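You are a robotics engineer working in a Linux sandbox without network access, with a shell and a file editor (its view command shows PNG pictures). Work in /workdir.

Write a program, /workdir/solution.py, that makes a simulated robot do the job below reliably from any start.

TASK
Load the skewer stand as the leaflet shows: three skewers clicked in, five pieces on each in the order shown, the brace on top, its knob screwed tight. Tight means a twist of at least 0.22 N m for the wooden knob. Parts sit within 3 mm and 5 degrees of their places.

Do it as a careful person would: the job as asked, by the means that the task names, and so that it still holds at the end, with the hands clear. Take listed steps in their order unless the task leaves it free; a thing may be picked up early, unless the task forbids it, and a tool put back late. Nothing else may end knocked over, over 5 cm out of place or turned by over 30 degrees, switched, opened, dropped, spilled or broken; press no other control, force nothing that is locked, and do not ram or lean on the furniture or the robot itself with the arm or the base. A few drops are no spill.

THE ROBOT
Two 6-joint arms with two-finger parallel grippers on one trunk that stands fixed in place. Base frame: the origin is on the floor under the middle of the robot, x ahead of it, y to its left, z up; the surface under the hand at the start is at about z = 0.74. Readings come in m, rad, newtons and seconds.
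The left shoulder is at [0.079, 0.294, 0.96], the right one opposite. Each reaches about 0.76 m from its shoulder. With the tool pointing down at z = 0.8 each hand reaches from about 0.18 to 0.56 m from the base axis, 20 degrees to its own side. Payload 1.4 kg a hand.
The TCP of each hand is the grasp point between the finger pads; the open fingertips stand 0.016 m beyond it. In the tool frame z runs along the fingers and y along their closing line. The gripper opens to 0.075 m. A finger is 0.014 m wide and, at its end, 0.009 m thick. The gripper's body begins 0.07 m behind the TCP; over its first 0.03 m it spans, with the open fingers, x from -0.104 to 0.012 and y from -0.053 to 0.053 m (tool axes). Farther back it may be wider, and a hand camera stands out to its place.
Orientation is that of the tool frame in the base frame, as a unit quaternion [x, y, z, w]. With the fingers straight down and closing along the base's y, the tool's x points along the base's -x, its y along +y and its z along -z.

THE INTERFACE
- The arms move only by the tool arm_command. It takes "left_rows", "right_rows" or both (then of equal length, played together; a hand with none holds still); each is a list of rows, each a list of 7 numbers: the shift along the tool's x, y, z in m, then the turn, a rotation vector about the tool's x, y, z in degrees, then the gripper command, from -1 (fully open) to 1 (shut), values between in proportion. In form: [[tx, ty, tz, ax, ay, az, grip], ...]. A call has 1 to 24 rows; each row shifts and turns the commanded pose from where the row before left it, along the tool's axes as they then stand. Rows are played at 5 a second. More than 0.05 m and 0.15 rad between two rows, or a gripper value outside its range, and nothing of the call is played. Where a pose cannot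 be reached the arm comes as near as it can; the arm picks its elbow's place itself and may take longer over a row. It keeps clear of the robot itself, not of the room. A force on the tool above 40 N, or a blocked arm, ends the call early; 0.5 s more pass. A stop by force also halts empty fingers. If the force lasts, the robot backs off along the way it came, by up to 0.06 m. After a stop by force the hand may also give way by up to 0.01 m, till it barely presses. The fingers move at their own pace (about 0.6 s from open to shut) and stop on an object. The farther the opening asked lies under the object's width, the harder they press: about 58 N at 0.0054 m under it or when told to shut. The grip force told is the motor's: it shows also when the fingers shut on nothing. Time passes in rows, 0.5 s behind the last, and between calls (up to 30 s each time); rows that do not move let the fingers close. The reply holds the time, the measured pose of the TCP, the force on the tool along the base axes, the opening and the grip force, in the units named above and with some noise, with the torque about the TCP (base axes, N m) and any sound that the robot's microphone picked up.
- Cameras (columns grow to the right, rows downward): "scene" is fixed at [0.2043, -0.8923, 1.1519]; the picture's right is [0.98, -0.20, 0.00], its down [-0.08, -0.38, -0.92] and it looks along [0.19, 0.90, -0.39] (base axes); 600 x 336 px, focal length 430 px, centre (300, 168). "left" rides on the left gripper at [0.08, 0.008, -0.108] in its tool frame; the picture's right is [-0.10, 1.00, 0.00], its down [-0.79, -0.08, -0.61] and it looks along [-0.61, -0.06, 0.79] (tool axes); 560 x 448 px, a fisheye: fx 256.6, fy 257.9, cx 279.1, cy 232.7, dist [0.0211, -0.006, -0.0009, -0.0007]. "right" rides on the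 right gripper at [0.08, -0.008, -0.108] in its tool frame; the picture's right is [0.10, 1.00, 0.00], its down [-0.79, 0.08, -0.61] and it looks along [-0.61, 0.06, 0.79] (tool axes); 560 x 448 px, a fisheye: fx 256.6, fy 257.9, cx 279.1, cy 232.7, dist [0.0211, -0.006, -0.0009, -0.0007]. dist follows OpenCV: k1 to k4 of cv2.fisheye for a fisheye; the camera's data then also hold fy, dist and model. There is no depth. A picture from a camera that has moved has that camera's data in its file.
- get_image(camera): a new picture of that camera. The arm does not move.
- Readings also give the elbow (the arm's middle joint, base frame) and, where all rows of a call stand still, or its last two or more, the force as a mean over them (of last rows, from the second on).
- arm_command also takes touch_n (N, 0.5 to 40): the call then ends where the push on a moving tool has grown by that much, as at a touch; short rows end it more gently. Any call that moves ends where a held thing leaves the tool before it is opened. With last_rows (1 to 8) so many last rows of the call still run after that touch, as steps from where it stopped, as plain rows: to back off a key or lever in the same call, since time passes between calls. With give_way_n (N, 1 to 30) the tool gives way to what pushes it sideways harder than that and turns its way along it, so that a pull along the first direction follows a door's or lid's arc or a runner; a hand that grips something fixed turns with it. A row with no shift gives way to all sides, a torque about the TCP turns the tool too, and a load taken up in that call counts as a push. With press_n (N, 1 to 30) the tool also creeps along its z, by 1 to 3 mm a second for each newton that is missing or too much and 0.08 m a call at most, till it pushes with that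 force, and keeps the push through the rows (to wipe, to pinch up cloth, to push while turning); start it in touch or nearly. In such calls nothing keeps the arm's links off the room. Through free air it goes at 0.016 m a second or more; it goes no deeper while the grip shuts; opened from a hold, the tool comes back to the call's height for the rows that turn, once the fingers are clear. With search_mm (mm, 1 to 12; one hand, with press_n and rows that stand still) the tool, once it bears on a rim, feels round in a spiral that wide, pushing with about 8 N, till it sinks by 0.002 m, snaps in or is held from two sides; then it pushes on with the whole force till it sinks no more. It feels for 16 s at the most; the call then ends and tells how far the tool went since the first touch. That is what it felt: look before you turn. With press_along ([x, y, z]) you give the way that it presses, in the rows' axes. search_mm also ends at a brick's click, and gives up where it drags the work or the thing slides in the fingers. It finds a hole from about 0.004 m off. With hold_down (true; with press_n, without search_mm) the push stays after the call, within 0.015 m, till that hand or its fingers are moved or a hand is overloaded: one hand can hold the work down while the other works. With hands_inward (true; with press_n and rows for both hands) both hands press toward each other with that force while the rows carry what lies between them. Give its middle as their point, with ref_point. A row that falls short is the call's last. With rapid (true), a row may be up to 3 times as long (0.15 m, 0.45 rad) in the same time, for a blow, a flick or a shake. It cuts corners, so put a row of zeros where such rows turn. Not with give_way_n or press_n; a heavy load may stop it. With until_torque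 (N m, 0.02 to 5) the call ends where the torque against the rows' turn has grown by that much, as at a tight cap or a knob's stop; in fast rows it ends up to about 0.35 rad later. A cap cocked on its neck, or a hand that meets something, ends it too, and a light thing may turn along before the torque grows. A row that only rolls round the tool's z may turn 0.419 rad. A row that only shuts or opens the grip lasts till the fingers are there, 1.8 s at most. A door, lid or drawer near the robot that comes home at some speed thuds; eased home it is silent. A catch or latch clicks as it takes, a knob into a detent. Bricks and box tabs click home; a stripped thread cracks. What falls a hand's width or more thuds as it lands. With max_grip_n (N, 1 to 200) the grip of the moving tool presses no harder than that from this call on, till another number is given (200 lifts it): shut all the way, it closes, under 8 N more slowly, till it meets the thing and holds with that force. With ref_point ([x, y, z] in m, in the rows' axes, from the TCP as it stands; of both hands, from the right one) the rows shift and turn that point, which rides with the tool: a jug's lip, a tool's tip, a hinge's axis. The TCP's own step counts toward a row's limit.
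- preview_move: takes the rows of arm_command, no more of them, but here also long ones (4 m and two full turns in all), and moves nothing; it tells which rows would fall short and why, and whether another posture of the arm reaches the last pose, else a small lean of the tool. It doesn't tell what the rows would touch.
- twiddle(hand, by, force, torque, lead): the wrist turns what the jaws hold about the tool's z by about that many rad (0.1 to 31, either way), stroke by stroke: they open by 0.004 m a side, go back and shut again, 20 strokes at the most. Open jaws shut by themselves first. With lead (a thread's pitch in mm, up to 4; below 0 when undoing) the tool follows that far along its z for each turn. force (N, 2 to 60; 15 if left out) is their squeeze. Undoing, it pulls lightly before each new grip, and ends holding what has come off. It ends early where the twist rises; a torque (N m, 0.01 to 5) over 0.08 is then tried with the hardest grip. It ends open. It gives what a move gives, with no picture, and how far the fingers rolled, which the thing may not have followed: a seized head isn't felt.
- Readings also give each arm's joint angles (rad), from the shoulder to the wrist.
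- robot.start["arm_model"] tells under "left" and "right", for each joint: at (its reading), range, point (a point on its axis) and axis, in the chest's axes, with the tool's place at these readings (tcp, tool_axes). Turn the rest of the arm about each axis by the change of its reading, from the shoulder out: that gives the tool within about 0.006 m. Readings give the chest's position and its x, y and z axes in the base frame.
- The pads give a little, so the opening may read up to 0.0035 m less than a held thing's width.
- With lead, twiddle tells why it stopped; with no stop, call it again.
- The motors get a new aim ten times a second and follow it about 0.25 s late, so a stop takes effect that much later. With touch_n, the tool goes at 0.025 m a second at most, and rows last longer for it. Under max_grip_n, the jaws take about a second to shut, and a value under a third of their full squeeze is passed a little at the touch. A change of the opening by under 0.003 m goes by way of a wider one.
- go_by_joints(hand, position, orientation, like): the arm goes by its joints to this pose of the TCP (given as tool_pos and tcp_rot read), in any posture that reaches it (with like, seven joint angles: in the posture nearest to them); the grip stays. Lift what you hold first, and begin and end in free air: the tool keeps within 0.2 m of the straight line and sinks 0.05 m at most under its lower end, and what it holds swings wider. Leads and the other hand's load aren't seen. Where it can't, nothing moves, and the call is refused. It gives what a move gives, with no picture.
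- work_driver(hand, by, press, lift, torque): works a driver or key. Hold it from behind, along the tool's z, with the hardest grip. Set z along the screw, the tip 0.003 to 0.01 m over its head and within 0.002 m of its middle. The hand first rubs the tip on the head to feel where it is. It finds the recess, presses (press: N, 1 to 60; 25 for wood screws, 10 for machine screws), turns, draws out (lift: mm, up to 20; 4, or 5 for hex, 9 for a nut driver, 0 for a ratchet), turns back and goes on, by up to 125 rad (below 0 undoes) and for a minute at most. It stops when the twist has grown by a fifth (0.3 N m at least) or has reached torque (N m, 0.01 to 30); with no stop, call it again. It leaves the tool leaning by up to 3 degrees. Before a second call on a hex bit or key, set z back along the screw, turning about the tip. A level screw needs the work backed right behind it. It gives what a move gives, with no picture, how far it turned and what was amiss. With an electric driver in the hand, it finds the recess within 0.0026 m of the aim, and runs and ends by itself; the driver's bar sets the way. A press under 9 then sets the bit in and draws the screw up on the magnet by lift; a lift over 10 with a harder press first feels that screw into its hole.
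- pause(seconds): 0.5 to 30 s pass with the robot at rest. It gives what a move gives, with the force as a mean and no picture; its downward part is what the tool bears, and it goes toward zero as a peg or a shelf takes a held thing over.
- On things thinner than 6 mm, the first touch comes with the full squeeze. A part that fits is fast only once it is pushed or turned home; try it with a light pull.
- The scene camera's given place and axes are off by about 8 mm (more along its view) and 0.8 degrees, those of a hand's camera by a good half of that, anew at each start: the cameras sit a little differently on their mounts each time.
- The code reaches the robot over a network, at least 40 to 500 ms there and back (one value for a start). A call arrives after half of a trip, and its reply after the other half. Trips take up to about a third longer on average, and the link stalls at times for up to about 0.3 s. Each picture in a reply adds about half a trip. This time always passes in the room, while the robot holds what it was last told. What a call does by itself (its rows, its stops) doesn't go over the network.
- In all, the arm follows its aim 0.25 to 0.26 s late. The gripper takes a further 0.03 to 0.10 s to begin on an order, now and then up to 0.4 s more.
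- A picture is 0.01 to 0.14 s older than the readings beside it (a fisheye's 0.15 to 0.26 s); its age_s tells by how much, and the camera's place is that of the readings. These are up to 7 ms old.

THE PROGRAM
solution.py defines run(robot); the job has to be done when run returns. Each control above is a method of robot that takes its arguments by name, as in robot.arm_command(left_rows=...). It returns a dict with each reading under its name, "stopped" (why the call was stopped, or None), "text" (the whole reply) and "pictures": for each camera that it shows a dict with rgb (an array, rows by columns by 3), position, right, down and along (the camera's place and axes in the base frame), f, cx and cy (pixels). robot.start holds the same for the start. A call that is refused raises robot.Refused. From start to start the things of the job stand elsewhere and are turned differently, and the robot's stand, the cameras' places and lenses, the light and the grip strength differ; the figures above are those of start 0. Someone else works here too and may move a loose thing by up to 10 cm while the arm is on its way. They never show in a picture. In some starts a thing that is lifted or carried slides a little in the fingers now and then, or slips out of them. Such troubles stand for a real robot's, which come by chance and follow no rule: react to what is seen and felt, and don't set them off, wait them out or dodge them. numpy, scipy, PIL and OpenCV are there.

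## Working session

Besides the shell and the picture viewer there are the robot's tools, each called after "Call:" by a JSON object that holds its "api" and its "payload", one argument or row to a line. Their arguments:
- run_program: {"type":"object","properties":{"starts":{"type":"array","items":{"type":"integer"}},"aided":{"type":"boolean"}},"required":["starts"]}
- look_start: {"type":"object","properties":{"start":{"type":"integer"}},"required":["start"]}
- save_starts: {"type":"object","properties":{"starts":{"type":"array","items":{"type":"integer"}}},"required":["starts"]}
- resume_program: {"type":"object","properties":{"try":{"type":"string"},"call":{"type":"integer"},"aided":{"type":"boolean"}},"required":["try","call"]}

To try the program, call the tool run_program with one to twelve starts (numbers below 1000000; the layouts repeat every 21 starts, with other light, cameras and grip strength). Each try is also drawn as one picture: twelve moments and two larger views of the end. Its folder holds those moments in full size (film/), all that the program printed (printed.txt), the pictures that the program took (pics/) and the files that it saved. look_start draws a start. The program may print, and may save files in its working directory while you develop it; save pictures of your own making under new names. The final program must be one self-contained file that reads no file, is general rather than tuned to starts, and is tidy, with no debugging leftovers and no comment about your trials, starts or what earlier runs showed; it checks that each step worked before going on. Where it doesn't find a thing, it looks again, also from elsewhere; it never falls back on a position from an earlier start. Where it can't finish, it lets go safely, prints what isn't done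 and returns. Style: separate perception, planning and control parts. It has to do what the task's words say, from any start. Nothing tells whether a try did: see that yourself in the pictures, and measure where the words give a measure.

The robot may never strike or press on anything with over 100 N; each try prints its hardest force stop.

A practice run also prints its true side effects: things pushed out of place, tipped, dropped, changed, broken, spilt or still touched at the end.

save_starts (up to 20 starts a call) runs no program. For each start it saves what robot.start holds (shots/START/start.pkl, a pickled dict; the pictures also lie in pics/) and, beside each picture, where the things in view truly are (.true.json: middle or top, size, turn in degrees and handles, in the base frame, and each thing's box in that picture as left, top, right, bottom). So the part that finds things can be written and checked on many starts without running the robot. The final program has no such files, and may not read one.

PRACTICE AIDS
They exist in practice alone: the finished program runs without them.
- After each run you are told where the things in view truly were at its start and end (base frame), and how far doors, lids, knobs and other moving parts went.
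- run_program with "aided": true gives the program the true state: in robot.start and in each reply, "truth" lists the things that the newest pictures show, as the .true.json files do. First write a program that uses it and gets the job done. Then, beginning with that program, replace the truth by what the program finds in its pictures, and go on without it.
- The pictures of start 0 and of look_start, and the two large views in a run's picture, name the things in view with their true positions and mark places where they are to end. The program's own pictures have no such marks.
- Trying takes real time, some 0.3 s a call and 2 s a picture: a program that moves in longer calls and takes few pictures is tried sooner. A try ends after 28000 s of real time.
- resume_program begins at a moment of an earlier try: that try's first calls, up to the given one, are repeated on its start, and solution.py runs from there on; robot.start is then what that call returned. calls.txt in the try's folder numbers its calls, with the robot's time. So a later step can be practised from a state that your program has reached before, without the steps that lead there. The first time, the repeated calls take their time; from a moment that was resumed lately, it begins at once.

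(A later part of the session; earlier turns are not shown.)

Call:
{"api": "run_program", "payload": {
  "starts": [0,2,7,11]
}}

```text
start 0: the program ran to its end; ended at 639 s after 356 calls; force stops 0; side effects: none; picture: runs/045_start0/film.png
truly, at the start (base frame, m): skewer stand middle [0.365, -0.12, 0.831], turned -90.0 degrees; three-armed brace middle [0.282, -0.38, 0.773], turned -94.0 degrees; red onion piece middle [0.273, 0.31, 0.749], turned -139.0 degrees; red onion piece middle [0.554, 0.164, 0.754], turned 95.0 degrees; red onion piece middle [0.523, -0.075, 0.749], turned 141.0 degrees; pork cube middle [0.387, 0.277, 0.753], turned -17.0 degrees; pork cube middle [0.504, 0.086, 0.763], turned -90.0 degrees; pork cube middle [0.433, 0.21, 0.763], turned -72.0 degrees; pickle chunk middle [0.332, 0.233, 0.759], turned 105.0 degrees; pickle chunk middle [0.421, 0.028, 0.749], turned 18.0 degrees; pickle chunk middle [0.501, 0.169, 0.759], turned -7.0 degrees; smoked sausage chunk middle [0.532, 0.03, 0.756], turned -173.0 degrees; smoked sausage chunk middle [0.436, 0.083, 0.761], turned 81.0 degrees; smoked sausage chunk middle [0.444, 0.149, 0.761], turned -100.0 degrees; pineapple chunk middle [0.213, 0.287, 0.75], turned 79.0 degrees; pineapple chunk middle [0.469, 0.277, 0.75], turned -141.0 degrees
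truly, at the end (base frame, m): skewer stand middle [0.364, -0.119, 0.831], turned -91.0 degrees; three-armed brace middle [0.282, -0.38, 0.773], turned -94.0 degrees; red onion piece middle [0.273, 0.31, 0.749], turned -139.0 degrees; red onion piece middle [0.56, 0.169, 0.754], turned 86.0 degrees; red onion piece middle [0.523, -0.075, 0.749], turned 141.0 degrees; pork cube middle [0.388, 0.285, 0.753], turned -4.0 degrees; pork cube middle [0.507, 0.096, 0.763], turned -92.0 degrees; pork cube middle [0.44, 0.222, 0.763], turned -74.0 degrees; pickle chunk middle [0.34, 0.249, 0.759], turned 103.0 degrees; pickle chunk middle [0.421, 0.028, 0.749], turned 18.0 degrees; pickle chunk middle [0.506, 0.179, 0.759], turned -9.0 degrees; smoked sausage chunk middle [0.531, 0.035, 0.751], turned -173.0 degrees; smoked sausage chunk middle [0.438, 0.095, 0.761], turned 79.0 degrees; smoked sausage chunk middle [0.449, 0.162, 0.761], turned -102.0 degrees; pineapple chunk middle [0.213, 0.287, 0.75], turned 79.0 degrees; pineapple chunk middle [0.471, 0.286, 0.75], turned -135.0 degrees
 ['2.32 15']
    recentre [14.66 -1.13 -3.01] clarity 2.32
    short [-13.19  -2.36  14.43] [-5.1 -0.4  3.1]
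    gap 4.3 held [-1.46  0.72  6.02]
    in hand [-49.46  -1.74 -56.46] [-1.24 -1.52  0.26] agree 0.40
    set down [-1.11 -1.43 -0.01]
[316 570s] skewer right [ 366.11 -400.51  760.25] to [ 391.29 -170.46  770.51] cost 3.70 tilt 29 hold 64
      ways ['3.26 -15']
    recentre [ -4.61 -14.26   0.78] clarity 3.26
Setback with the skewer: it lies otherwise than it seemed
[318 576s] skewer right [ 361.49 -414.77  761.04] to [ 391.29 -170.46  770.51] cost 4.36 tilt 29 hold 64
      ways ['3.53 -11']
    recentre [ -2.68 -10.65   0.58] clarity 3.53
      ways ['3.49 -1']
    recentre [-0.25 -0.96  0.05] clarity 3.49
    short [0.43 1.13 9.63] [0.4 3.3 5.8]
    gap 4.3 held [0.76 2.82 9.22]
    in hand [-3.4   1.12  3.26] [ 0.54 -2.27  0.07] agree 0.79
    stand [-3.21  2.05  1.12] [ 0.15  0.46 -1.01] agree 0.68
    miss [1.97 3.12] height 39.7 lean 1.5
      aim [ 0.2 -0.4] twist 0.0 height 8.9
    in hand [-3.49  1.17  4.18] [ 0.49 -2.66 -0.02] agree 0.85
    stand [-3.63  3.92  1.3 ] [ 0.11  0.53 -0.8 ] agree 0.68
    miss [-0.46  0.76] height 8.3 lean 0.6
      aim [-0.46  0.76] twist 0.0 height 8.3
      aim [-1.37  1.24] twist 0.0 height 9.5
      aim [-0.52  1.22] twist 0.0 height 9.5
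      aim [-2.19  0.13] twist 0.0 height 10.6
      aim [-2.45  0.79] twist 0.0 height 10.6
      aim [-2.21  0.64] twist 0.0 height 10.6
    dipped -0.8 off [3.5  2.79] F [-1.4 -0.3  2.1]
    lowered 0.6 of 28.0 off [16.2  21.27] F [-0.9  1.3  7.8] gap 4.3
    lowered -2.8 of 28.0 off [15.13 21.94] F [-1.7  1.5  8.7] gap 4.3
    in hand [  7.82   0.1  -26.94] [0.26 1.89 0.05] agree 0.73
Setback with the skewer: it sits askew in the jaws
    in hand [ 0.02 -0.16  0.58] [-0.3   0.22  0.04] agree 0.77
    stand [-1.92  1.39  1.41] [ 0.18  0.41 -1.04] agree 0.69
    miss [-3.41  1.83] height 42.4 lean 0.5
      aim [0.51 0.42] twist 0.0 height 7.0
    in hand [ 0.05 -0.24  0.27] [-0.37  0.43  0.04] agree 0.84
    stand [-0.51  1.85  1.63] [ 0.15  0.4  -1.07] agree 0.63
    miss [1.99 1.25] height 6.8 lean 0.2
      aim [1.99 1.25] twist 0.0 height 6.8
      aim [-0.22 -0.54] twist 0.0 height 10.4
    dipped 5.9 off [-0.25  0.93] F [-0.5 -1.   1. ]
    > 352 heard: snap
    lowered 13.6 of 28.0 off [6.04 3.89] F [-2.2 -1.4  7.2] gap 4.3
    stand [ 1.12  1.02 -0.34] [ 0.32 -0.08 -1.55] agree 0.61
    shows [0.04 0.34 1.45] [ 0.95 -0.43 -0.01] agree 0.75
DONE with skewers

start 2: the program ran to its end; ended at 251 s after 123 calls; force stops 0; side effects: skewer is still touched; picture: runs/045_start2/film.png
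truly, at the start (base frame, m): skewer stand middle [0.465, -0.07, 0.831], turned -90.0 degrees; three-armed brace middle [0.414, -0.33, 0.773], turned -90.0 degrees; red onion piece middle [0.539, 0.168, 0.759], turned 172.0 degrees; red onion piece middle [0.675, 0.209, 0.749], turned -91.0 degrees; red onion piece middle [0.354, 0.199, 0.759], turned -78.0 degrees; pork cube middle [0.496, 0.32, 0.759], turned -80.0 degrees; pork cube middle [0.629, -0.029, 0.753], turned -73.0 degrees; pork cube middle [0.302, 0.321, 0.753], turned -137.0 degrees; pickle chunk middle [0.514, 0.365, 0.749], turned -169.0 degrees; pickle chunk middle [0.627, 0.084, 0.755], turned 114.0 degrees; pickle chunk middle [0.444, 0.234, 0.759], turned 174.0 degrees; smoked sausage chunk middle [0.563, 0.075, 0.751], turned 170.0 degrees; smoked sausage chunk middle [0.653, 0.347, 0.751], turned -121.0 degrees; smoked sausage chunk middle [0.515, 0.222, 0.761], turned -173.0 degrees; pineapple chunk middle [0.296, 0.266, 0.75], turned -153.0 degrees; pineapple chunk middle [0.325, 0.029, 0.75], turned -27.0 degrees
truly, at the end (base frame, m): skewer stand middle [0.465, -0.07, 0.831], turned -90.0 degrees; three-armed brace middle [0.414, -0.33, 0.773], turned -90.0 degrees; red onion piece middle [0.539, 0.168, 0.759], turned 172.0 degrees; red onion piece middle [0.675, 0.209, 0.749], turned -91.0 degrees; red onion piece middle [0.354, 0.199, 0.759], turned -78.0 degrees; pork cube middle [0.496, 0.32, 0.759], turned -80.0 degrees; pork cube middle [0.629, -0.029, 0.753], turned -73.0 degrees; pork cube middle [0.302, 0.321, 0.753], turned -137.0 degrees; pickle chunk middle [0.514, 0.365, 0.749], turned -169.0 degrees; pickle chunk middle [0.627, 0.084, 0.755], turned 114.0 degrees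; pickle chunk middle [0.444, 0.234, 0.759], turned 174.0 degrees; smoked sausage chunk middle [0.563, 0.075, 0.751], turned 170.0 degrees; smoked sausage chunk middle [0.653, 0.347, 0.751], turned -121.0 degrees; smoked sausage chunk middle [0.515, 0.222, 0.761], turned -173.0 degrees; pineapple chunk middle [0.296, 0.266, 0.75], turned -153.0 degrees; pineapple chunk middle [0.325, 0.029, 0.75], turned -27.0 degrees
24  0.42  0.04] agree 0.70
    short [-3.9  -1.72 -2.34] [-1.7  0.6  0.7]
    at [ 0.94 -0.5   0.7 ] [0.02 0.16 0.03] agree 0.69
    short [-2.26  1.52  3.73] [-1.8  1.3  0.3]
    gap 4.7 held [-2.14 -0.68  0.41]
    in hand [1.37 0.42 0.1 ] [0.13 0.19 0.02] agree 0.90
    stand [-0.87  1.03  3.23] [-0.05  0.34 -0.09] agree 0.81
    miss [ 7.76 -0.3 ] height 35.3 lean 1.6
      aim [-1.73 -0.39] twist 0.0 height 9.1
      aim [-0.97  0.57] twist 0.0 height 8.8
    in hand [1.2  0.45 0.23] [0.11 0.2  0.  ] agree 0.95
    stand [-0.6  -0.61  2.6 ] [-0.17  0.43 -0.3 ] agree 0.80
    miss [-1.02 -1.25] height 9.4 lean 0.2
      aim [-1.02 -1.25] twist 0.0 height 9.4
      aim [1.22 0.05] twist 0.0 height 8.4
      aim [-2.09 -1.15] twist 0.0 height 9.1
      aim [-0.42  0.84] twist 0.0 height 9.0
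      aim [-0.63 -0.54] twist 0.0 height 9.2
      aim [ 0.03 -0.3 ] twist 0.0 height 9.0
    dipped 1.8 off [0.91 0.64] F [0.2 1.2 0.6]
    > 105 heard: snap
    lowered 14.8 of 28.0 off [2.03 1.64] F [-0.9 -0.7  8.4] gap 4.7
    stand [-0.67  0.2   2.77] [-0.02  0.39 -0.07] agree 0.76
    shows [ 0.5  0.4 -0.5] [ 0.36 -0.48 -0.16] agree 0.75
[108 194s] skewer right [ 532.29 -177.54  751.62] to [333.44  73.44 760.32] cost 6.05 tilt 35 hold 52
      ways ['3.25 4']
    recentre [ 3.9   1.3  -0.21] clarity 3.25
      ways ['3.35 1']
    recentre [ 1.07 -0.92 -0.05] clarity 3.35
    short [ 1.08 -1.3   8.41] [-4.7 -0.4  3.9]
    gap 4.7 held [ 4.26 -2.2   9.84]
Setback with the skewer: no free way
Setback with the skewer: it can't be put there as it is held
Setback with the skewer: it can't be put there as it is held
Setback with the skewer: no free way
Setback with the skewer: it can't be put there as it is held
Setback with the skewer: it can't be put there as it is held
Setback with the skewer: no free way
Setback with the skewer: it can't be put there as it is held
Setback with the skewer: it can't be put there as it is held
Setback with the skewer: no free way
Setback with the skewer: it can't be put there as it is held
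Setback with the skewer: it can't be put there as it is held
Setback with the skewer: no free way
Setback with the skewer: it can't be put there as it is held
Setback with the skewer: it can't be put there as it is held
Setback with the skewer: no free way
Setback with the skewer: it can't be put there as it is held
Setback with the skewer: it can't be put there as it is held
Setback with the skewer: no free way
Giving up no headway with the skewer

start 7: the program ran to its end; ended at 513 s after 315 calls; force stops 0; side effects: none; picture: runs/045_start7/film.png
truly, at the start (base frame, m): skewer stand middle [0.421, -0.121, 0.831], turned -90.0 degrees; three-armed brace middle [0.418, -0.525, 0.751], turned -10.0 degrees; red onion piece middle [0.247, 0.058, 0.749], turned 78.0 degrees; red onion piece middle [0.566, 0.167, 0.759], turned -105.0 degrees; red onion piece middle [0.535, 0.289, 0.749], turned -139.0 degrees; pork cube middle [0.473, 0.102, 0.763], turned -150.0 degrees; pork cube middle [0.573, 0.072, 0.763], turned -86.0 degrees; pork cube middle [0.504, 0.226, 0.763], turned -179.0 degrees; pickle chunk middle [0.516, 0.03, 0.754], turned 50.0 degrees; pickle chunk middle [0.245, 0.288, 0.749], turned 129.0 degrees; pickle chunk middle [0.344, 0.276, 0.749], turned 39.0 degrees; smoked sausage chunk middle [0.563, -0.159, 0.751], turned 86.0 degrees; smoked sausage chunk middle [0.301, 0.186, 0.761], turned 87.0 degrees; smoked sausage chunk middle [0.656, 0.13, 0.751], turned 11.0 degrees; pineapple chunk middle [0.451, 0.304, 0.75], turned -44.0 degrees; pineapple chunk middle [0.577, 0.003, 0.75], turned 44.0 degrees
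truly, at the end (base frame, m): skewer stand middle [0.421, -0.121, 0.831], turned -90.0 degrees; three-armed brace middle [0.421, -0.532, 0.751], turned -8.0 degrees; red onion piece middle [0.247, 0.058, 0.749], turned 78.0 degrees; red onion piece middle [0.566, 0.167, 0.759], turned -105.0 degrees; red onion piece middle [0.535, 0.289, 0.749], turned -139.0 degrees; pork cube middle [0.473, 0.102, 0.763], turned -150.0 degrees; pork cube middle [0.573, 0.072, 0.763], turned -86.0 degrees; pork cube middle [0.504, 0.226, 0.763], turned -179.0 degrees; pickle chunk middle [0.516, 0.03, 0.754], turned 50.0 degrees; pickle chunk middle [0.245, 0.288, 0.749], turned 129.0 degrees; pickle chunk middle [0.344, 0.276, 0.749], turned 39.0 degrees; smoked sausage chunk middle [0.563, -0.159, 0.751], turned 86.0 degrees; smoked sausage chunk middle [0.301, 0.186, 0.761], turned 87.0 degrees; smoked sausage chunk middle [0.656, 0.13, 0.751], turned 11.0 degrees; pineapple chunk middle [0.451, 0.304, 0.75], turned -44.0 degrees; pineapple chunk middle [0.577, 0.003, 0.75], turned 44.0 degrees
0.09 -0.26  0.12] agree 0.60
    miss [ 0.22 -5.74] height 47.2 lean 4.3
      aim [ 1.93 -1.19] twist 0.0 height 7.0
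      aim [-1.78  1.16] twist 0.0 height 7.1
      aim [-0.57  0.85] twist 0.0 height 7.0
    in hand [-4.94  0.57  3.27] [0.37 5.11 0.08] agree 0.84
    stand [2.09 2.66 2.07] [-0.13 -0.23 -0.07] agree 0.66
    miss [0.99 0.48] height 6.9 lean 0.8
      aim [0.99 0.48] twist 0.0 height 6.9
      aim [-1.75 -0.04] twist 0.0 height 8.3
      aim [-0.8 -0.5] twist 0.0 height 8.1
      aim [-2.04  0.63] twist 0.0 height 8.1
      aim [-1.17  0.14] twist 0.0 height 8.1
      aim [ 4.18 -0.58] twist 0.0 height 6.4
    dipped -0.5 off [7.38 3.62] F [-0.9 -0.1  3.4]
    lowered 1.2 of 28.0 off [18.12 19.58] F [-0.9  0.9  6.2] gap 4.3
    lowered -1.4 of 28.0 off [18.69 22.32] F [-1.   2.   7.8] gap 4.3
    in hand [  7.22   0.9  -28.62] [ 0.82  3.61 -0.06] agree 0.81
Setback with the skewer: it sits askew in the jaws
    in hand [0.41 0.01 3.73] [-0.39  0.34  0.05] agree 0.85
    stand [2.89 3.   0.89] [ 0.61 -0.49  0.09] agree 0.56
    miss [ 1.   -0.84] height 44.4 lean 0.4
      aim [1.01 0.35] twist 0.0 height 6.4
    in hand [ 0.13 -0.14  1.68] [-0.34 -0.22  0.  ] agree 0.72
    stand [3.99 1.54 2.94] [ 0.26 -0.47  0.08] agree 0.67
    miss [2.43 0.8 ] height 5.1 lean 0.6
      aim [2.43 0.8 ] twist 0.0 height 5.1
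      aim [-1.35  0.34] twist 0.0 height 6.7
      aim [ 0.98 -0.11] twist 0.0 height 6.3
      aim [-1.39  0.58] twist 0.0 height 6.4
      aim [-0.41 -0.68] twist 0.0 height 6.9
    dipped -2.2 off [4.53 4.76] F [-1.4 -0.5  3.8]
    in hand [ 0.9   0.28 -2.95] [ 0.08  2.33 -0.  ] agree 0.80
    stand [3.88 2.03 2.45] [ 0.11 -0.44  0.33] agree 0.65
    miss [-10.18  -0.3 ] height 12.9 lean 2.9
      aim [-4.7   0.12] twist 0.0 height 8.3
      aim [-1.85 -1.56] twist 0.0 height 8.6
      aim [-3.48 -0.43] twist 0.0 height 7.3
      aim [0.29 0.12] twist 0.0 height 5.0
    in hand [ 0.72  0.08 -2.34] [ 0.07  0.73 -0.01] agree 0.68
    stand [2.69 2.6  1.9 ] [ 0.2  -0.26  1.42] agree 0.66
    miss [-1.24 -1.61] height 5.4 lean 1.2
      aim [-1.24 -1.61] twist 0.0 height 5.4
      aim [-1.12  0.3 ] twist 0.0 height 2.9
      aim [0.53 0.06] twist 0.0 height 2.7
    dipped 4.2 off [0.38 1.86] F [ 0.8 -0.4  0.9]
    > 311 heard: snap
    lowered 13.5 of 28.0 off [3.02 5.76] F [-1.3 -1.1  6.2] gap 4.2
    stand [4.71 0.42 2.8 ] [ 0.7  -0.84 -0.7 ] agree 0.57
    shows [ 0.3   0.14 -0.01] [ 3.45 -0.3  -0.12] agree 0.71
DONE with skewers

start 11: the program ran to its end; ended at 470 s after 278 calls; force stops 0; side effects: none; picture: runs/045_start11/film.png
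truly, at the start (base frame, m): skewer stand middle [0.415, -0.12, 0.831], turned -90.0 degrees; three-armed brace middle [0.355, -0.412, 0.773], turned -86.0 degrees; red onion piece middle [0.327, 0.206, 0.759], turned -94.0 degrees; red onion piece middle [0.34, 0.297, 0.749], turned 28.0 degrees; red onion piece middle [0.487, 0.071, 0.759], turned -157.0 degrees; pork cube middle [0.555, 0.311, 0.753], turned -125.0 degrees; pork cube middle [0.51, 0.215, 0.763], turned -104.0 degrees; pork cube middle [0.557, -0.106, 0.753], turned 75.0 degrees; pickle chunk middle [0.243, 0.277, 0.749], turned -87.0 degrees; pickle chunk middle [0.426, 0.294, 0.749], turned -68.0 degrees; pickle chunk middle [0.558, 0.023, 0.755], turned 1.0 degrees; smoked sausage chunk middle [0.569, 0.155, 0.761], turned -128.0 degrees; smoked sausage chunk middle [0.435, 0.155, 0.761], turned -111.0 degrees; smoked sausage chunk middle [0.642, 0.197, 0.751], turned -21.0 degrees; pineapple chunk middle [0.245, 0.115, 0.75], turned 74.0 degrees; pineapple chunk middle [0.304, 0.085, 0.76], turned -101.0 degrees
truly, at the end (base frame, m): skewer stand middle [0.414, -0.121, 0.831], turned -91.0 degrees; three-armed brace middle [0.355, -0.412, 0.773], turned -86.0 degrees; red onion piece middle [0.327, 0.206, 0.759], turned -94.0 degrees; red onion piece middle [0.34, 0.297, 0.749], turned 28.0 degrees; red onion piece middle [0.487, 0.071, 0.759], turned -157.0 degrees; pork cube middle [0.555, 0.311, 0.753], turned -125.0 degrees; pork cube middle [0.51, 0.215, 0.763], turned -104.0 degrees; pork cube middle [0.552, -0.096, 0.753], turned 78.0 degrees; pickle chunk middle [0.243, 0.277, 0.749], turned -87.0 degrees; pickle chunk middle [0.426, 0.294, 0.749], turned -68.0 degrees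; pickle chunk middle [0.558, 0.023, 0.755], turned 1.0 degrees; smoked sausage chunk middle [0.569, 0.155, 0.761], turned -128.0 degrees; smoked sausage chunk middle [0.435, 0.155, 0.761], turned -111.0 degrees; smoked sausage chunk middle [0.642, 0.197, 0.751], turned -21.0 degrees; pineapple chunk middle [0.245, 0.115, 0.75], turned 74.0 degrees; pineapple chunk middle [0.304, 0.085, 0.76], turned -101.0 degrees
 F [-2.   1.4  7.9] gap 4.6
    lowered -2.5 of 28.0 off [ 8.67 24.08] F [-0.7  0.8  8.9] gap 4.5
    in hand [  7.48  -0.17 -21.7 ] [-0.19  4.82  0.11] agree 0.69
Setback with the skewer: it sits askew in the jaws
    in hand [ 0.95 -0.17 -3.98] [ 0.07  4.74 -0.02] agree 0.74
    stand [-7.14 -0.08  2.17] [0.6  0.39 0.45] agree 0.51
    miss [-3.37  3.58] height 42.6 lean 4.7
      aim [-0.    0.85] twist 0.0 height 6.2
    in hand [ 0.23 -0.3  -5.55] [ 0.01  4.6  -0.02] agree 0.71
    stand [-2.73  1.67  0.7 ] [ 0.36  0.6  -0.51] agree 0.64
    miss [4.7  5.08] height 8.5 lean 0.4
      aim [4.7  5.08] twist 0.0 height 8.5
      aim [ 2.49 -0.59] twist 0.0 height 4.7
      aim [-2.77 -0.67] twist 0.0 height 6.9
      aim [-2.65  0.78] twist 0.0 height 5.3
      aim [-0.99 -0.09] twist 0.0 height 5.7
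      aim [-0.87 -0.61] twist 0.0 height 5.5
    in hand [ 0.   -0.19 -2.94] [0.11 1.6  0.01] agree 0.73
    stand [-3.24  3.82  1.59] [ 0.37  0.49 -0.49] agree 0.66
    miss [ 0.06 -1.18] height 2.4 lean 3.9
      aim [-1.06 -1.09] twist 0.0 height 7.9
    in hand [ 0.28 -0.25 -3.18] [0.04 3.39 0.02] agree 0.69
    stand [-3.31  3.5   1.51] [ 0.35  0.48 -0.41] agree 0.66
    miss [-1.02 -0.66] height 7.8 lean 1.9
      aim [-1.02 -0.66] twist 0.0 height 7.8
      aim [-0.13  0.05] twist 0.0 height 6.5
    dipped -1.5 off [3.27 4.28] F [-0.6 -0.2  3.5]
    lowered 11.3 of 28.0 off [ 3.62 10.44] F [-1.5 -0.9  5. ] gap 4.6
    lowered 11.0 of 28.0 off [ 3.36 11.02] F [-0.8 -0.9  6.3] gap 4.6
    in hand [ 1.34 -0.08 -7.26] [-0.39  6.31  0.08] agree 0.74
    stand [-3.01  3.2   1.82] [0.34 0.49 0.05] agree 0.66
    miss [-5.7 -2.7] height 9.5 lean 6.5
      aim [-0.26 -0.09] twist 0.0 height 6.0
    in hand [ 1.51 -0.06 -6.21] [-0.45  5.    0.11] agree 0.67
    stand [-2.87  2.45  1.53] [0.41 0.54 0.17] agree 0.65
    miss [-0.32 -2.39] height 5.9 lean 1.3
      aim [-0.32 -2.39] twist 0.0 height 5.9
      aim [ 2.8  -1.55] twist 0.0 height 6.2
      aim [ 4.28 -0.76] twist 0.0 height 3.7
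      aim [ 0.33 -0.6 ] twist 0.0 height 4.4
    dipped 2.8 off [-1.03  3.07] F [0.7 0.  0.9]
    > 275 heard: snap
    lowered 14.1 of 28.0 off [2.37 6.5 ] F [-0.9 -1.4  5.9] gap 4.6
    > 276 right hand out of reach, approached as far as the arm can: row 1 (row 1: the arm can't take that pose from thi
    > 277 right hand out of reach, approached as far as the arm can: row 3 (row 3: joint 5, 6 at its end (1 is at the sh
Setback with the skewer: out of reach
DONE with skewers
```

```bash
cd /workdir/dev; cat ov.sh; for s in 0 2 7 11; do echo == $s; grep -E "^\[|Setback|survey|search|heard|left the tool|DROP|short|set down" ../runs/045_start$s/printed.txt | cut -c1-130 | uniq | head -60; done; sed -n 1,137p m5_plan.py
```

```text
#!/bin/bash
# incidents of a run: ov.sh 034_start219
for d in "$@"; do echo "== $d"; grep -nE -B1 "^Setback|^Lost|heard: [^s]" /workdir/runs/$d/printed.txt | grep -E "Setback|Lost|heard" | cut -c1-110 | head -${N:-14}; done
== 0
survey 24 stand [ 359.08 -115.4   740.  ] {'skewer': 3, 'onion': 3, 'pork': 3, 'pickle': 3, 'sausage': 3, 'pineapple': 3, 'brace':
    short [0.87 0.66 2.24] [ 0.5 -0.3 -0.1]
DROP at [ 404.21 -139.55  842.83]
    short [-0.94  1.67  1.08] [-1.   0.  -0.5]
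DROP at [ 405.27 -201.79  860.91]
    > 46 heard: thud
search 73 12 {'skewer': 3, 'onion': 3, 'pork': 3, 'pickle': 3, 'sausage': 3, 'pineapple': 3, 'brace': 1, 'knob': 1}
[73 127s] skewer right [ 438.71 -385.76  774.5 ] to [390.71 -59.61 770.51] cost 0.04 tilt 10 hold 10
    short [ 1.   -0.33  0.77] [ 0.4 -0.4  0. ]
    > 99 heard: snap
[102 185s] skewer right [ 404.29 -204.6   761.75] to [278.54  26.85 760.32] cost 5.88 tilt 9 hold 77
    short [0.64 1.13 1.32] [-0.2  0.1  0.4]
    set down [-1.05 -2.7   1.8 ]
[117 228s] skewer left [278.54  26.85 760.25] to [ 295.   -115.54  770.51] cost 3.54 tilt 29 hold 64
    short [ 0.97 -3.94  7.57] [0.3 5.1 7.3]
Setback with the skewer: it sits askew in the jaws
    > 189 heard: snap
    > 193 heard: pop
Setback with the skewer: it sits askew in the jaws
Setback with the skewer: it can't be put there as it is held
    set down [ 0.42  0.43 -2.47]
[221 401s] skewer right [263.38 141.62 760.25] to [ 391.29 -170.46  770.51] cost 4.07 tilt 36 hold 57
    short [-4.    1.15 11.9 ] [ 0.2 -4.   5.2]
    short [2.25 5.75 9.82] [0.7 0.6 9. ]
Setback with the skewer: it sits askew in the jaws
    set down [ 4.74 -2.86  0.43]
[273 494s] skewer right [ 242.   -505.    750.25] to [ 295.   -115.54  770.51] cost 4.56 tilt 29 hold 64
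    short [-0.72 -2.25 10.  ] [4.5 0.3 7.3]
    > 295 heard: snap
[298 534s] skewer right [ 418.06 -137.95  770.39] to [ 366.13 -400.44  760.32] cost 6.82 tilt 14 hold 64
    short [-13.19  -2.36  14.43] [-5.1 -0.4  3.1]
    set down [-1.11 -1.43 -0.01]
[316 570s] skewer right [ 366.11 -400.51  760.25] to [ 391.29 -170.46  770.51] cost 3.70 tilt 29 hold 64
Setback with the skewer: it lies otherwise than it seemed
[318 576s] skewer right [ 361.49 -414.77  761.04] to [ 391.29 -170.46  770.51] cost 4.36 tilt 29 hold 64
    short [0.43 1.13 9.63] [0.4 3.3 5.8]
Setback with the skewer: it sits askew in the jaws
    > 352 heard: snap
== 2
survey 24 stand [470.96 -80.42 740.  ] {'skewer': 3, 'onion': 3, 'pork': 3, 'pickle': 3, 'sausage': 3, 'pineapple': 3, 'brace': 1,
    short [-0.65  0.31  0.62] [-2.1 -0.3 -0.2]
DROP at [ 521.21 -193.29  868.92]
    > 34 heard: thud
    short [1.89 1.88 0.81] [-1.7 -1.2  0.2]
DROP at [ 532.06 -205.55  835.76]
search 73 12 {'skewer': 3, 'onion': 3, 'pork': 3, 'pickle': 3, 'sausage': 3, 'pineapple': 3, 'brace': 1, 'knob': 1}
[73 128s] skewer right [ 576.29 -397.2   774.5 ] to [ 501.45 -136.35  770.5 ] cost 0.25 tilt 25 hold 25
    short [-3.9  -1.72 -2.34] [-1.7  0.6  0.7]
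    short [-2.26  1.52  3.73] [-1.8  1.3  0.3]
    > 105 heard: snap
[108 194s] skewer right [ 532.29 -177.54  751.62] to [333.44  73.44 760.32] cost 6.05 tilt 35 hold 52
    short [ 1.08 -1.3   8.41] [-4.7 -0.4  3.9]
Setback with the skewer: no free way
Setback with the skewer: it can't be put there as it is held
Setback with the skewer: no free way
Setback with the skewer: it can't be put there as it is held
Setback with the skewer: no free way
Setback with the skewer: it can't be put there as it is held
Setback with the skewer: no free way
Setback with the skewer: it can't be put there as it is held
Setback with the skewer: no free way
Setback with the skewer: it can't be put there as it is held
Setback with the skewer: no free way
Setback with the skewer: it can't be put there as it is held
Setback with the skewer: no free way
== 7
survey 24 stand [ 439.02 -119.73  740.  ] {'skewer': 3, 'onion': 3, 'pork': 3, 'pickle': 3, 'sausage': 3, 'pineapple': 3, 'brace':
    short [ 6.31 -1.08  6.68] [-0.9 -0.3  0.4]
DROP at [ 396.92 -148.07  866.71]
    > 39 heard: thud
    short [ 4.98 -0.05  0.73] [ 0.3 -0.5  0.5]
DROP at [ 522.36 -319.05  859.73]
search 79 12 {'skewer': 3, 'onion': 3, 'pork': 3, 'pickle': 3, 'sausage': 3, 'pineapple': 3, 'brace': 1, 'knob': 1}
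[79 116s] skewer right [ 543.77 -433.67  774.5 ] to [469.8  -63.96 770.49] cost 0.25 tilt 25 hold 25
    short [-3.27 -0.09  0.23] [-1.6  0.2 -0.5]
    > 100 heard: snap
[103 164s] skewer right [ 386.16 -171.18  764.36] to [ 470.81 -174.81  770.49] cost 5.24 tilt 31 hold 64
    short [0.02 0.48 0.88] [ 1.  -0.6  1.5]
    > 121 heard: snap
[124 199s] skewer right [ 499.53 -318.19  760.1 ] to [ 401.56 -278.44  760.32] cost 5.32 tilt 3 hold -90
    short [-0.12  1.07  5.19] [-1.3 -0.4  5.2]
    set down [-0.62  1.04 -1.35]
[138 224s] skewer right [ 401.56 -278.44  760.25] to [ 374.31 -120.26  770.49] cost 4.19 tilt 29 hold 64
Setback with the skewer: it isn't where it was
Setback with the skewer: it isn't to be seen
search 167 12 {'skewer': 1, 'onion': 3, 'pork': 3, 'pickle': 3, 'sausage': 3, 'pineapple': 3, 'brace': 1, 'knob': 1}
[167 269s] skewer right [ 361.91 -252.81  753.  ] to [ 350.   -472.92  760.32] cost 5.52 tilt 0 hold -90
    short [ 8.38 -3.4  -0.36] [0.3 0.7 0.1]
    set down [-3.13  1.86 -1.73]
[181 312s] skewer right [ 350.   -472.92  760.25] to [ 374.86 -120.11  770.49] cost 4.03 tilt 29 hold 64
    short [ 1.04 -0.04  9.78] [-2.3  5.6  9.8]
Setback with the skewer: it sits askew in the jaws
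Setback with the skewer: it can't be put there as it is held
    set down [ 3.15  1.85 -3.27]
[227 386s] skewer right [ 298.38 -381.62  760.25] to [ 374.86 -120.11  770.49] cost 4.29 tilt 36 hold 57
    short [ 0.09 -0.31 11.51] [4.6 4.2 7.7]
Setback with the skewer: the jaws missed it
[237 399s] skewer right [ 297.66 -376.65  760.1 ] to [ 374.86 -120.11  770.49] cost 4.86 tilt 36 hold 57
    short [-0.75 -3.2  11.23] [ 0.9 -0.1  0.3]
Setback with the skewer: the jaws missed it
[248 414s] skewer right [ 292.29 -386.75  760.67] to [ 350.   -327.08  760.32] cost 5.60 tilt 3 hold 90
    short [-1.29  1.7   5.17] [0.1 1.2 7.2]
    set down [ 0.93 -3.49  1.99]
[262 439s] skewer right [ 350.   -327.08  760.25] to [ 374.86 -120.11  770.49] cost 4.42 tilt 29 hold 64
    short [ 0.84  1.09 11.78] [-1.1 -6.1  9.5]
Setback with the skewer: it sits askew in the jaws
    > 311 heard: snap
== 11
survey 24 stand [ 402.16 -126.67  740.  ] {'skewer': 3, 'onion': 3, 'pork': 3, 'pickle': 3, 'sausage': 3, 'pineapple': 3, 'brace':
    short [ 1.17 -0.77  0.85] [-0.3  0.7  0.8]
DROP at [ 435.79 -190.04  831.65]
    short [-2.91  1.38 -1.53] [0.1 0.5 1. ]
DROP at [ 448.69 -237.24  841.24]
search 76 12 {'skewer': 3, 'onion': 3, 'pork': 3, 'pickle': 3, 'sausage': 3, 'pineapple': 3, 'brace': 1, 'knob': 1}
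[76 128s] skewer right [ 504.47 -462.96  774.5 ] to [434.46 -71.32 770.5 ] cost 0.13 tilt 18 hold 18
    short [-5.   -0.56 -3.64] [-1.1  0.1  0.4]
    > 101 heard: snap
[104 186s] skewer right [ 462.65 -257.16  750.45] to [ 298.87 -295.44  750.32] cost 6.95 tilt 15 hold 77
    short [-0.43  1.47  1.33] [-0.7 -0.2  2.2]
    set down [ 0.59 -0.06  0.92]
[119 220s] skewer right [ 298.87 -295.44  750.25] to [ 433.67 -182.16  770.5 ] cost 4.04 tilt 29 hold 64
    short [-1.49 -1.5  12.28] [-0.3 -0.4  0.9]
Setback with the skewer: it sits askew in the jaws
    > 193 heard: snap
[196 335s] skewer right [ 451.76 -187.66  755.56] to [ 298.87 -295.44  750.32] cost 9.21 tilt 24 hold 77
    short [-1.09 -0.18  6.51] [-3.2 -1.4  3.3]
    set down [ 2.21 -0.3  -0.07]
[211 367s] skewer right [ 298.89 -295.51  750.25] to [ 338.07 -126.05  770.5 ] cost 4.11 tilt 29 hold 64
    short [ 0.64  2.78 13.22] [ 0.   0.4 -0.5]
    short [-5.39 -3.19  8.66] [ 0.  -0.1  0.1]
Setback with the skewer: it sits askew in the jaws
    > 275 heard: snap
Setback with the skewer: out of reach
# ======================================================================================
# Planning
# ======================================================================================

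HOVER = 50 * MM
LIFT = 30 * MM
OVERHEAD = 22 * MM
LEAD_IN = 5 * MM
LEAST = 1.5 * MM

# The angles (degrees) between the fingers and a thing's axis in the holds.
TILTS = (-40, -30, -20, -10, 0, 10, 18, 25, 32, 38, 44, 48, 52, 57, 64)
CROSSWISE = {**{kind: (-77, -64, -52, 77, 90) for kind in PIECES}, SKEWER: (-116, -103, -90, -77, 77, 90, 103, 116, 128)}
# At this angle the camera looks along the thing's axis, and the fingers hide its far end.
END_ON = -38 * DEG

# The tilts (degrees) at which things may be let go on the table so that they come to rest at the first of them.
UPRIGHT = {**{kind: (0, 12, 24) for kind in PIECES}, BRACE: (0,), KNOB: (0, 8, 15)}
LYING = {**{kind: (90,) for kind in PIECES}, KNOB: (70, 85, 100), SKEWER: (93, 86, 70, 45)}


def hand_spheres(gap):
    """Spheres (x, y, z, radius) in the tool frame that enclose the fingers, the gripper and its camera."""
    rows = [(11.5, 4.5, -2.5, 2.5, 2), (5, 4.5, -15, 2.5, 3), (-2, 5, -27, 2, 4), (-16, 7, -40, 0, 4),
            (-31, 9, -58, -2, 5), (-47, 12, -72, -5, 5), (-60, 13, -88, -5, 5)]
    fingers = [(x, side * (gap / 2 / MM + r), z, r)
               for z, r, *span in rows for x in np.linspace(*span) for side in (-1, 1)]
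    body = [(x, y, -82, 12) for x in np.linspace(-92, 0, 6) for y in np.linspace(-41, 41, 6)]
    back = [(x, y, -105, 20) for x in (-80, -44, -8) for y in (-30, 0, 30)] + [(-44, 0, -140, 40)]
    camera = [(87, 0, -117, 26), (55, 0, -118, 18), (25, 0, -115, 18)]
    return np.array(fingers + body + back + camera) * MM


def carried_spheres(kind, held):
    return np.c_[held.points(kind.pucks[:, :3]), np.hypot(*kind.pucks[:, 3:].T)]


def upright_pucks(kind, pose):
    """Upright cylinders (x, y, z, radius, half height) that enclose a thing at pose."""
    radius, half = kind.pucks[:, 3:].T
    rise, lean = abs(pose.axis[2]), norm(pose.axis[:2])
    return np.c_[pose.points(kind.pucks[:, :3]), np.hypot(radius, half * lean), half * rise + radius * lean]


class Obstacles:
    """What the arm has to keep clear of: the table and the boards, what stands on them, and the room beyond the table's ends."""

    def __init__(self, scene, without=()):
        stand = np.array([(0, 0, 91, 5, 91), (0, 0, 152, 10, 3)] + [(*at[:2] / MM, 13, 10.5, 13) for at in SOCKETS]) * MM
        pucks = [np.c_[scene.stand.points(stand[:, :3]), stand[:, 3:]]]
        pucks += [upright_pucks(thing.kind, thing.pose) for thing in scene.loose if thing not in without]
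        pucks += [upright_pucks(thing.kind, scene.stand @ thing.pose) for thing in scene.fitted]
        self.pucks, self.tray, self.tried = np.vstack(pucks), scene.stand.p, scene.tried
        self.boards = [(pose, np.r_[np.array(BOARD_SIZES[name]) * MM / 2 + 4 * MM, BOARD]) for name, pose in scene.boards.items()]
        slope = about(1, -55 * DEG)
        self.boxes = [(Pose([0, 0, 0.4]), (0.165, 0.42, 0.4)), (Pose([0, 0, 1.0]), (0.11, 0.2, 0.4)),
                      (scene.leaflet @ Pose(slope @ [0.15, 0, -0.05], slope), (0.15, 0.215, 0.05)),
                      (scene.boards["wood"] @ HOLDER, np.r_[HOLDER_SIZE, 22] * MM / 2)]
        self.boxes += [(scene.table @ Pose([0, end * (TABLE_SIZE[1] * MM / 2 + 0.33), 0]), (1, 0.3, 1)) for end in (-1, 1)]
        if not scene.brace_on_peg():
            self.boxes.append((scene.boards["wood"] @ PEG, (0.012, 0.012, 0.02)))

    @staticmethod
    def _from_boxes(boxes, points):
        outside = np.array([abs((points - pose.p) @ pose.R) - half for pose, half in boxes])
        return (norm(np.maximum(outside, 0)) + np.minimum(outside.max(-1), 0)).min(0)

    def gaps(self, centres, radii):
        """For each set of spheres, its least distance from the floor and from everything else."""
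        x, y, z = np.moveaxis(centres, -1, 0).astype(np.float32)
        radius, height = np.hypot(x - self.tray[0], y - self.tray[1]), z - TABLE
        floor = np.minimum(height - TRAY * (radius < 0.104), self._from_boxes(self.boards, centres))
        rim = np.hypot(radius - 0.104, np.maximum(height - 0.0145, 0)) - 0.004
        rest = np.minimum(rim, self._from_boxes(self.boxes, centres))
        low, high = centres.reshape(-1, 3).min(0) - 0.09, centres.reshape(-1, 3).max(0) + 0.09
        extent = self.pucks[:, [3, 3, 4]]
        near = np.all((self.pucks[:, :3] + extent > low) & (self.pucks[:, :3] - extent < high), 1)
        for px, py, pz, radius, half in self.pucks[near].astype(np.float32):
            out, over = np.sqrt((x - px) ** 2 + (y - py) ** 2) - radius, abs(z - pz) - half
            rest = np.minimum(rest, np.where((out > 0) & (over > 0), np.sqrt(out ** 2 + over ** 2), np.maximum(out, over)))
        return (floor - radii).min(-1), (rest - radii).min(-1)

    def arm_gaps(self, kin, q, spheres):
        centres = np.concatenate([kin.true_pose(q).points(spheres[:, :3]), kin.forearm(q)], -2)
        return self.gaps(centres, np.r_[spheres[:, 3], [0.042] * 4])


def via_postures(kin, ends):
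    """Postures that a route may pass through: the ends, lifted and drawn in, and a scatter between them."""
    tools = kin.true_pose(ends)
    inward = unit((kin.base - tools.p) * [1, 1, 0])
    shifts = np.array([rise * UP + back * inward for rise in (0.02, 0.05, 0.1, 0.16, 0.23) for back in (0, 0.05, 0.12)])
    lifted, room = kin.readings_for(tools[None].shifted(shifts))
    chance = np.random.default_rng(0)
    blend = np.clip(chance.uniform(-0.3, 1.3, (250, 1)), 0, 1)
    scatter = chance.normal([0, -0.2, -0.1, 0, 0, 0], [0.2, 0.25, 0.3, 0.3, 0.1, 0.1], (250, 6))
    scatter += ends[0] + blend * (ends[1] - ends[0])
    usable = (kin.inverse(kin.forward(scatter))[1] > 0.1) & (kin.forward(scatter).axis[:, 2] < -0.2)
    return np.vstack([ends, lifted[room > 0.05], scatter[usable]])


def route(kin, start, goal, obstacles, spheres, margin):
    """Postures by which the arm gets from start to goal, or None.

    Away from the ends it keeps the margin, and twice that over the floor, where something unseen may lie.
    """
    ends = np.array([start, goal])
    tight, places = np.array(obstacles.arm_gaps(kin, ends, spheres)) - 2 * MM, kin.true_pose(ends).p
    margins, from_body = np.array([[2 * margin], [margin]]), min(*kin.body_gap(ends), 8 * MM) - 2 * MM

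    def free(q):
        away = norm(kin.true_pose(q).p[:, None] - places)
        least = np.minimum((tight[:, None] + 9 * margin * away).min(-1), margins)
        return np.all(obstacles.arm_gaps(kin, q, spheres) > least, 0) & (kin.body_gap(q) > from_body)

    nodes = via_postures(kin, ends)
    nodes = nodes[free(nodes) | (np.arange(len(nodes)) < 2)]
    points = kin.true_pose(nodes).p
    lengths = 0.05 + norm(points[:, None] - points) + 0.1 * abs(nodes[:, None] - nodes).max(-1)
    checked = set()
    for _ in range(250):
        before = dijkstra(lengths, indices=1, return_predecessors=True)[1]
        way = [0]
        while way[-1] > 1 or len(way) == 1:
            way.append(before[way[-1]])
        if way[-1] < 0:
            break
        for a, b in zip(way, way[1:]):
            if (a, b) not in checked and not free(np.linspace(nodes[a], nodes[b], int(lengths[a, b] / 0.015))).all():
                lengths[a, b] = lengths[b, a] = np.inf
                break
            checked.add((a, b))
        else:
            return nodes[way[1:]]
    return None
```

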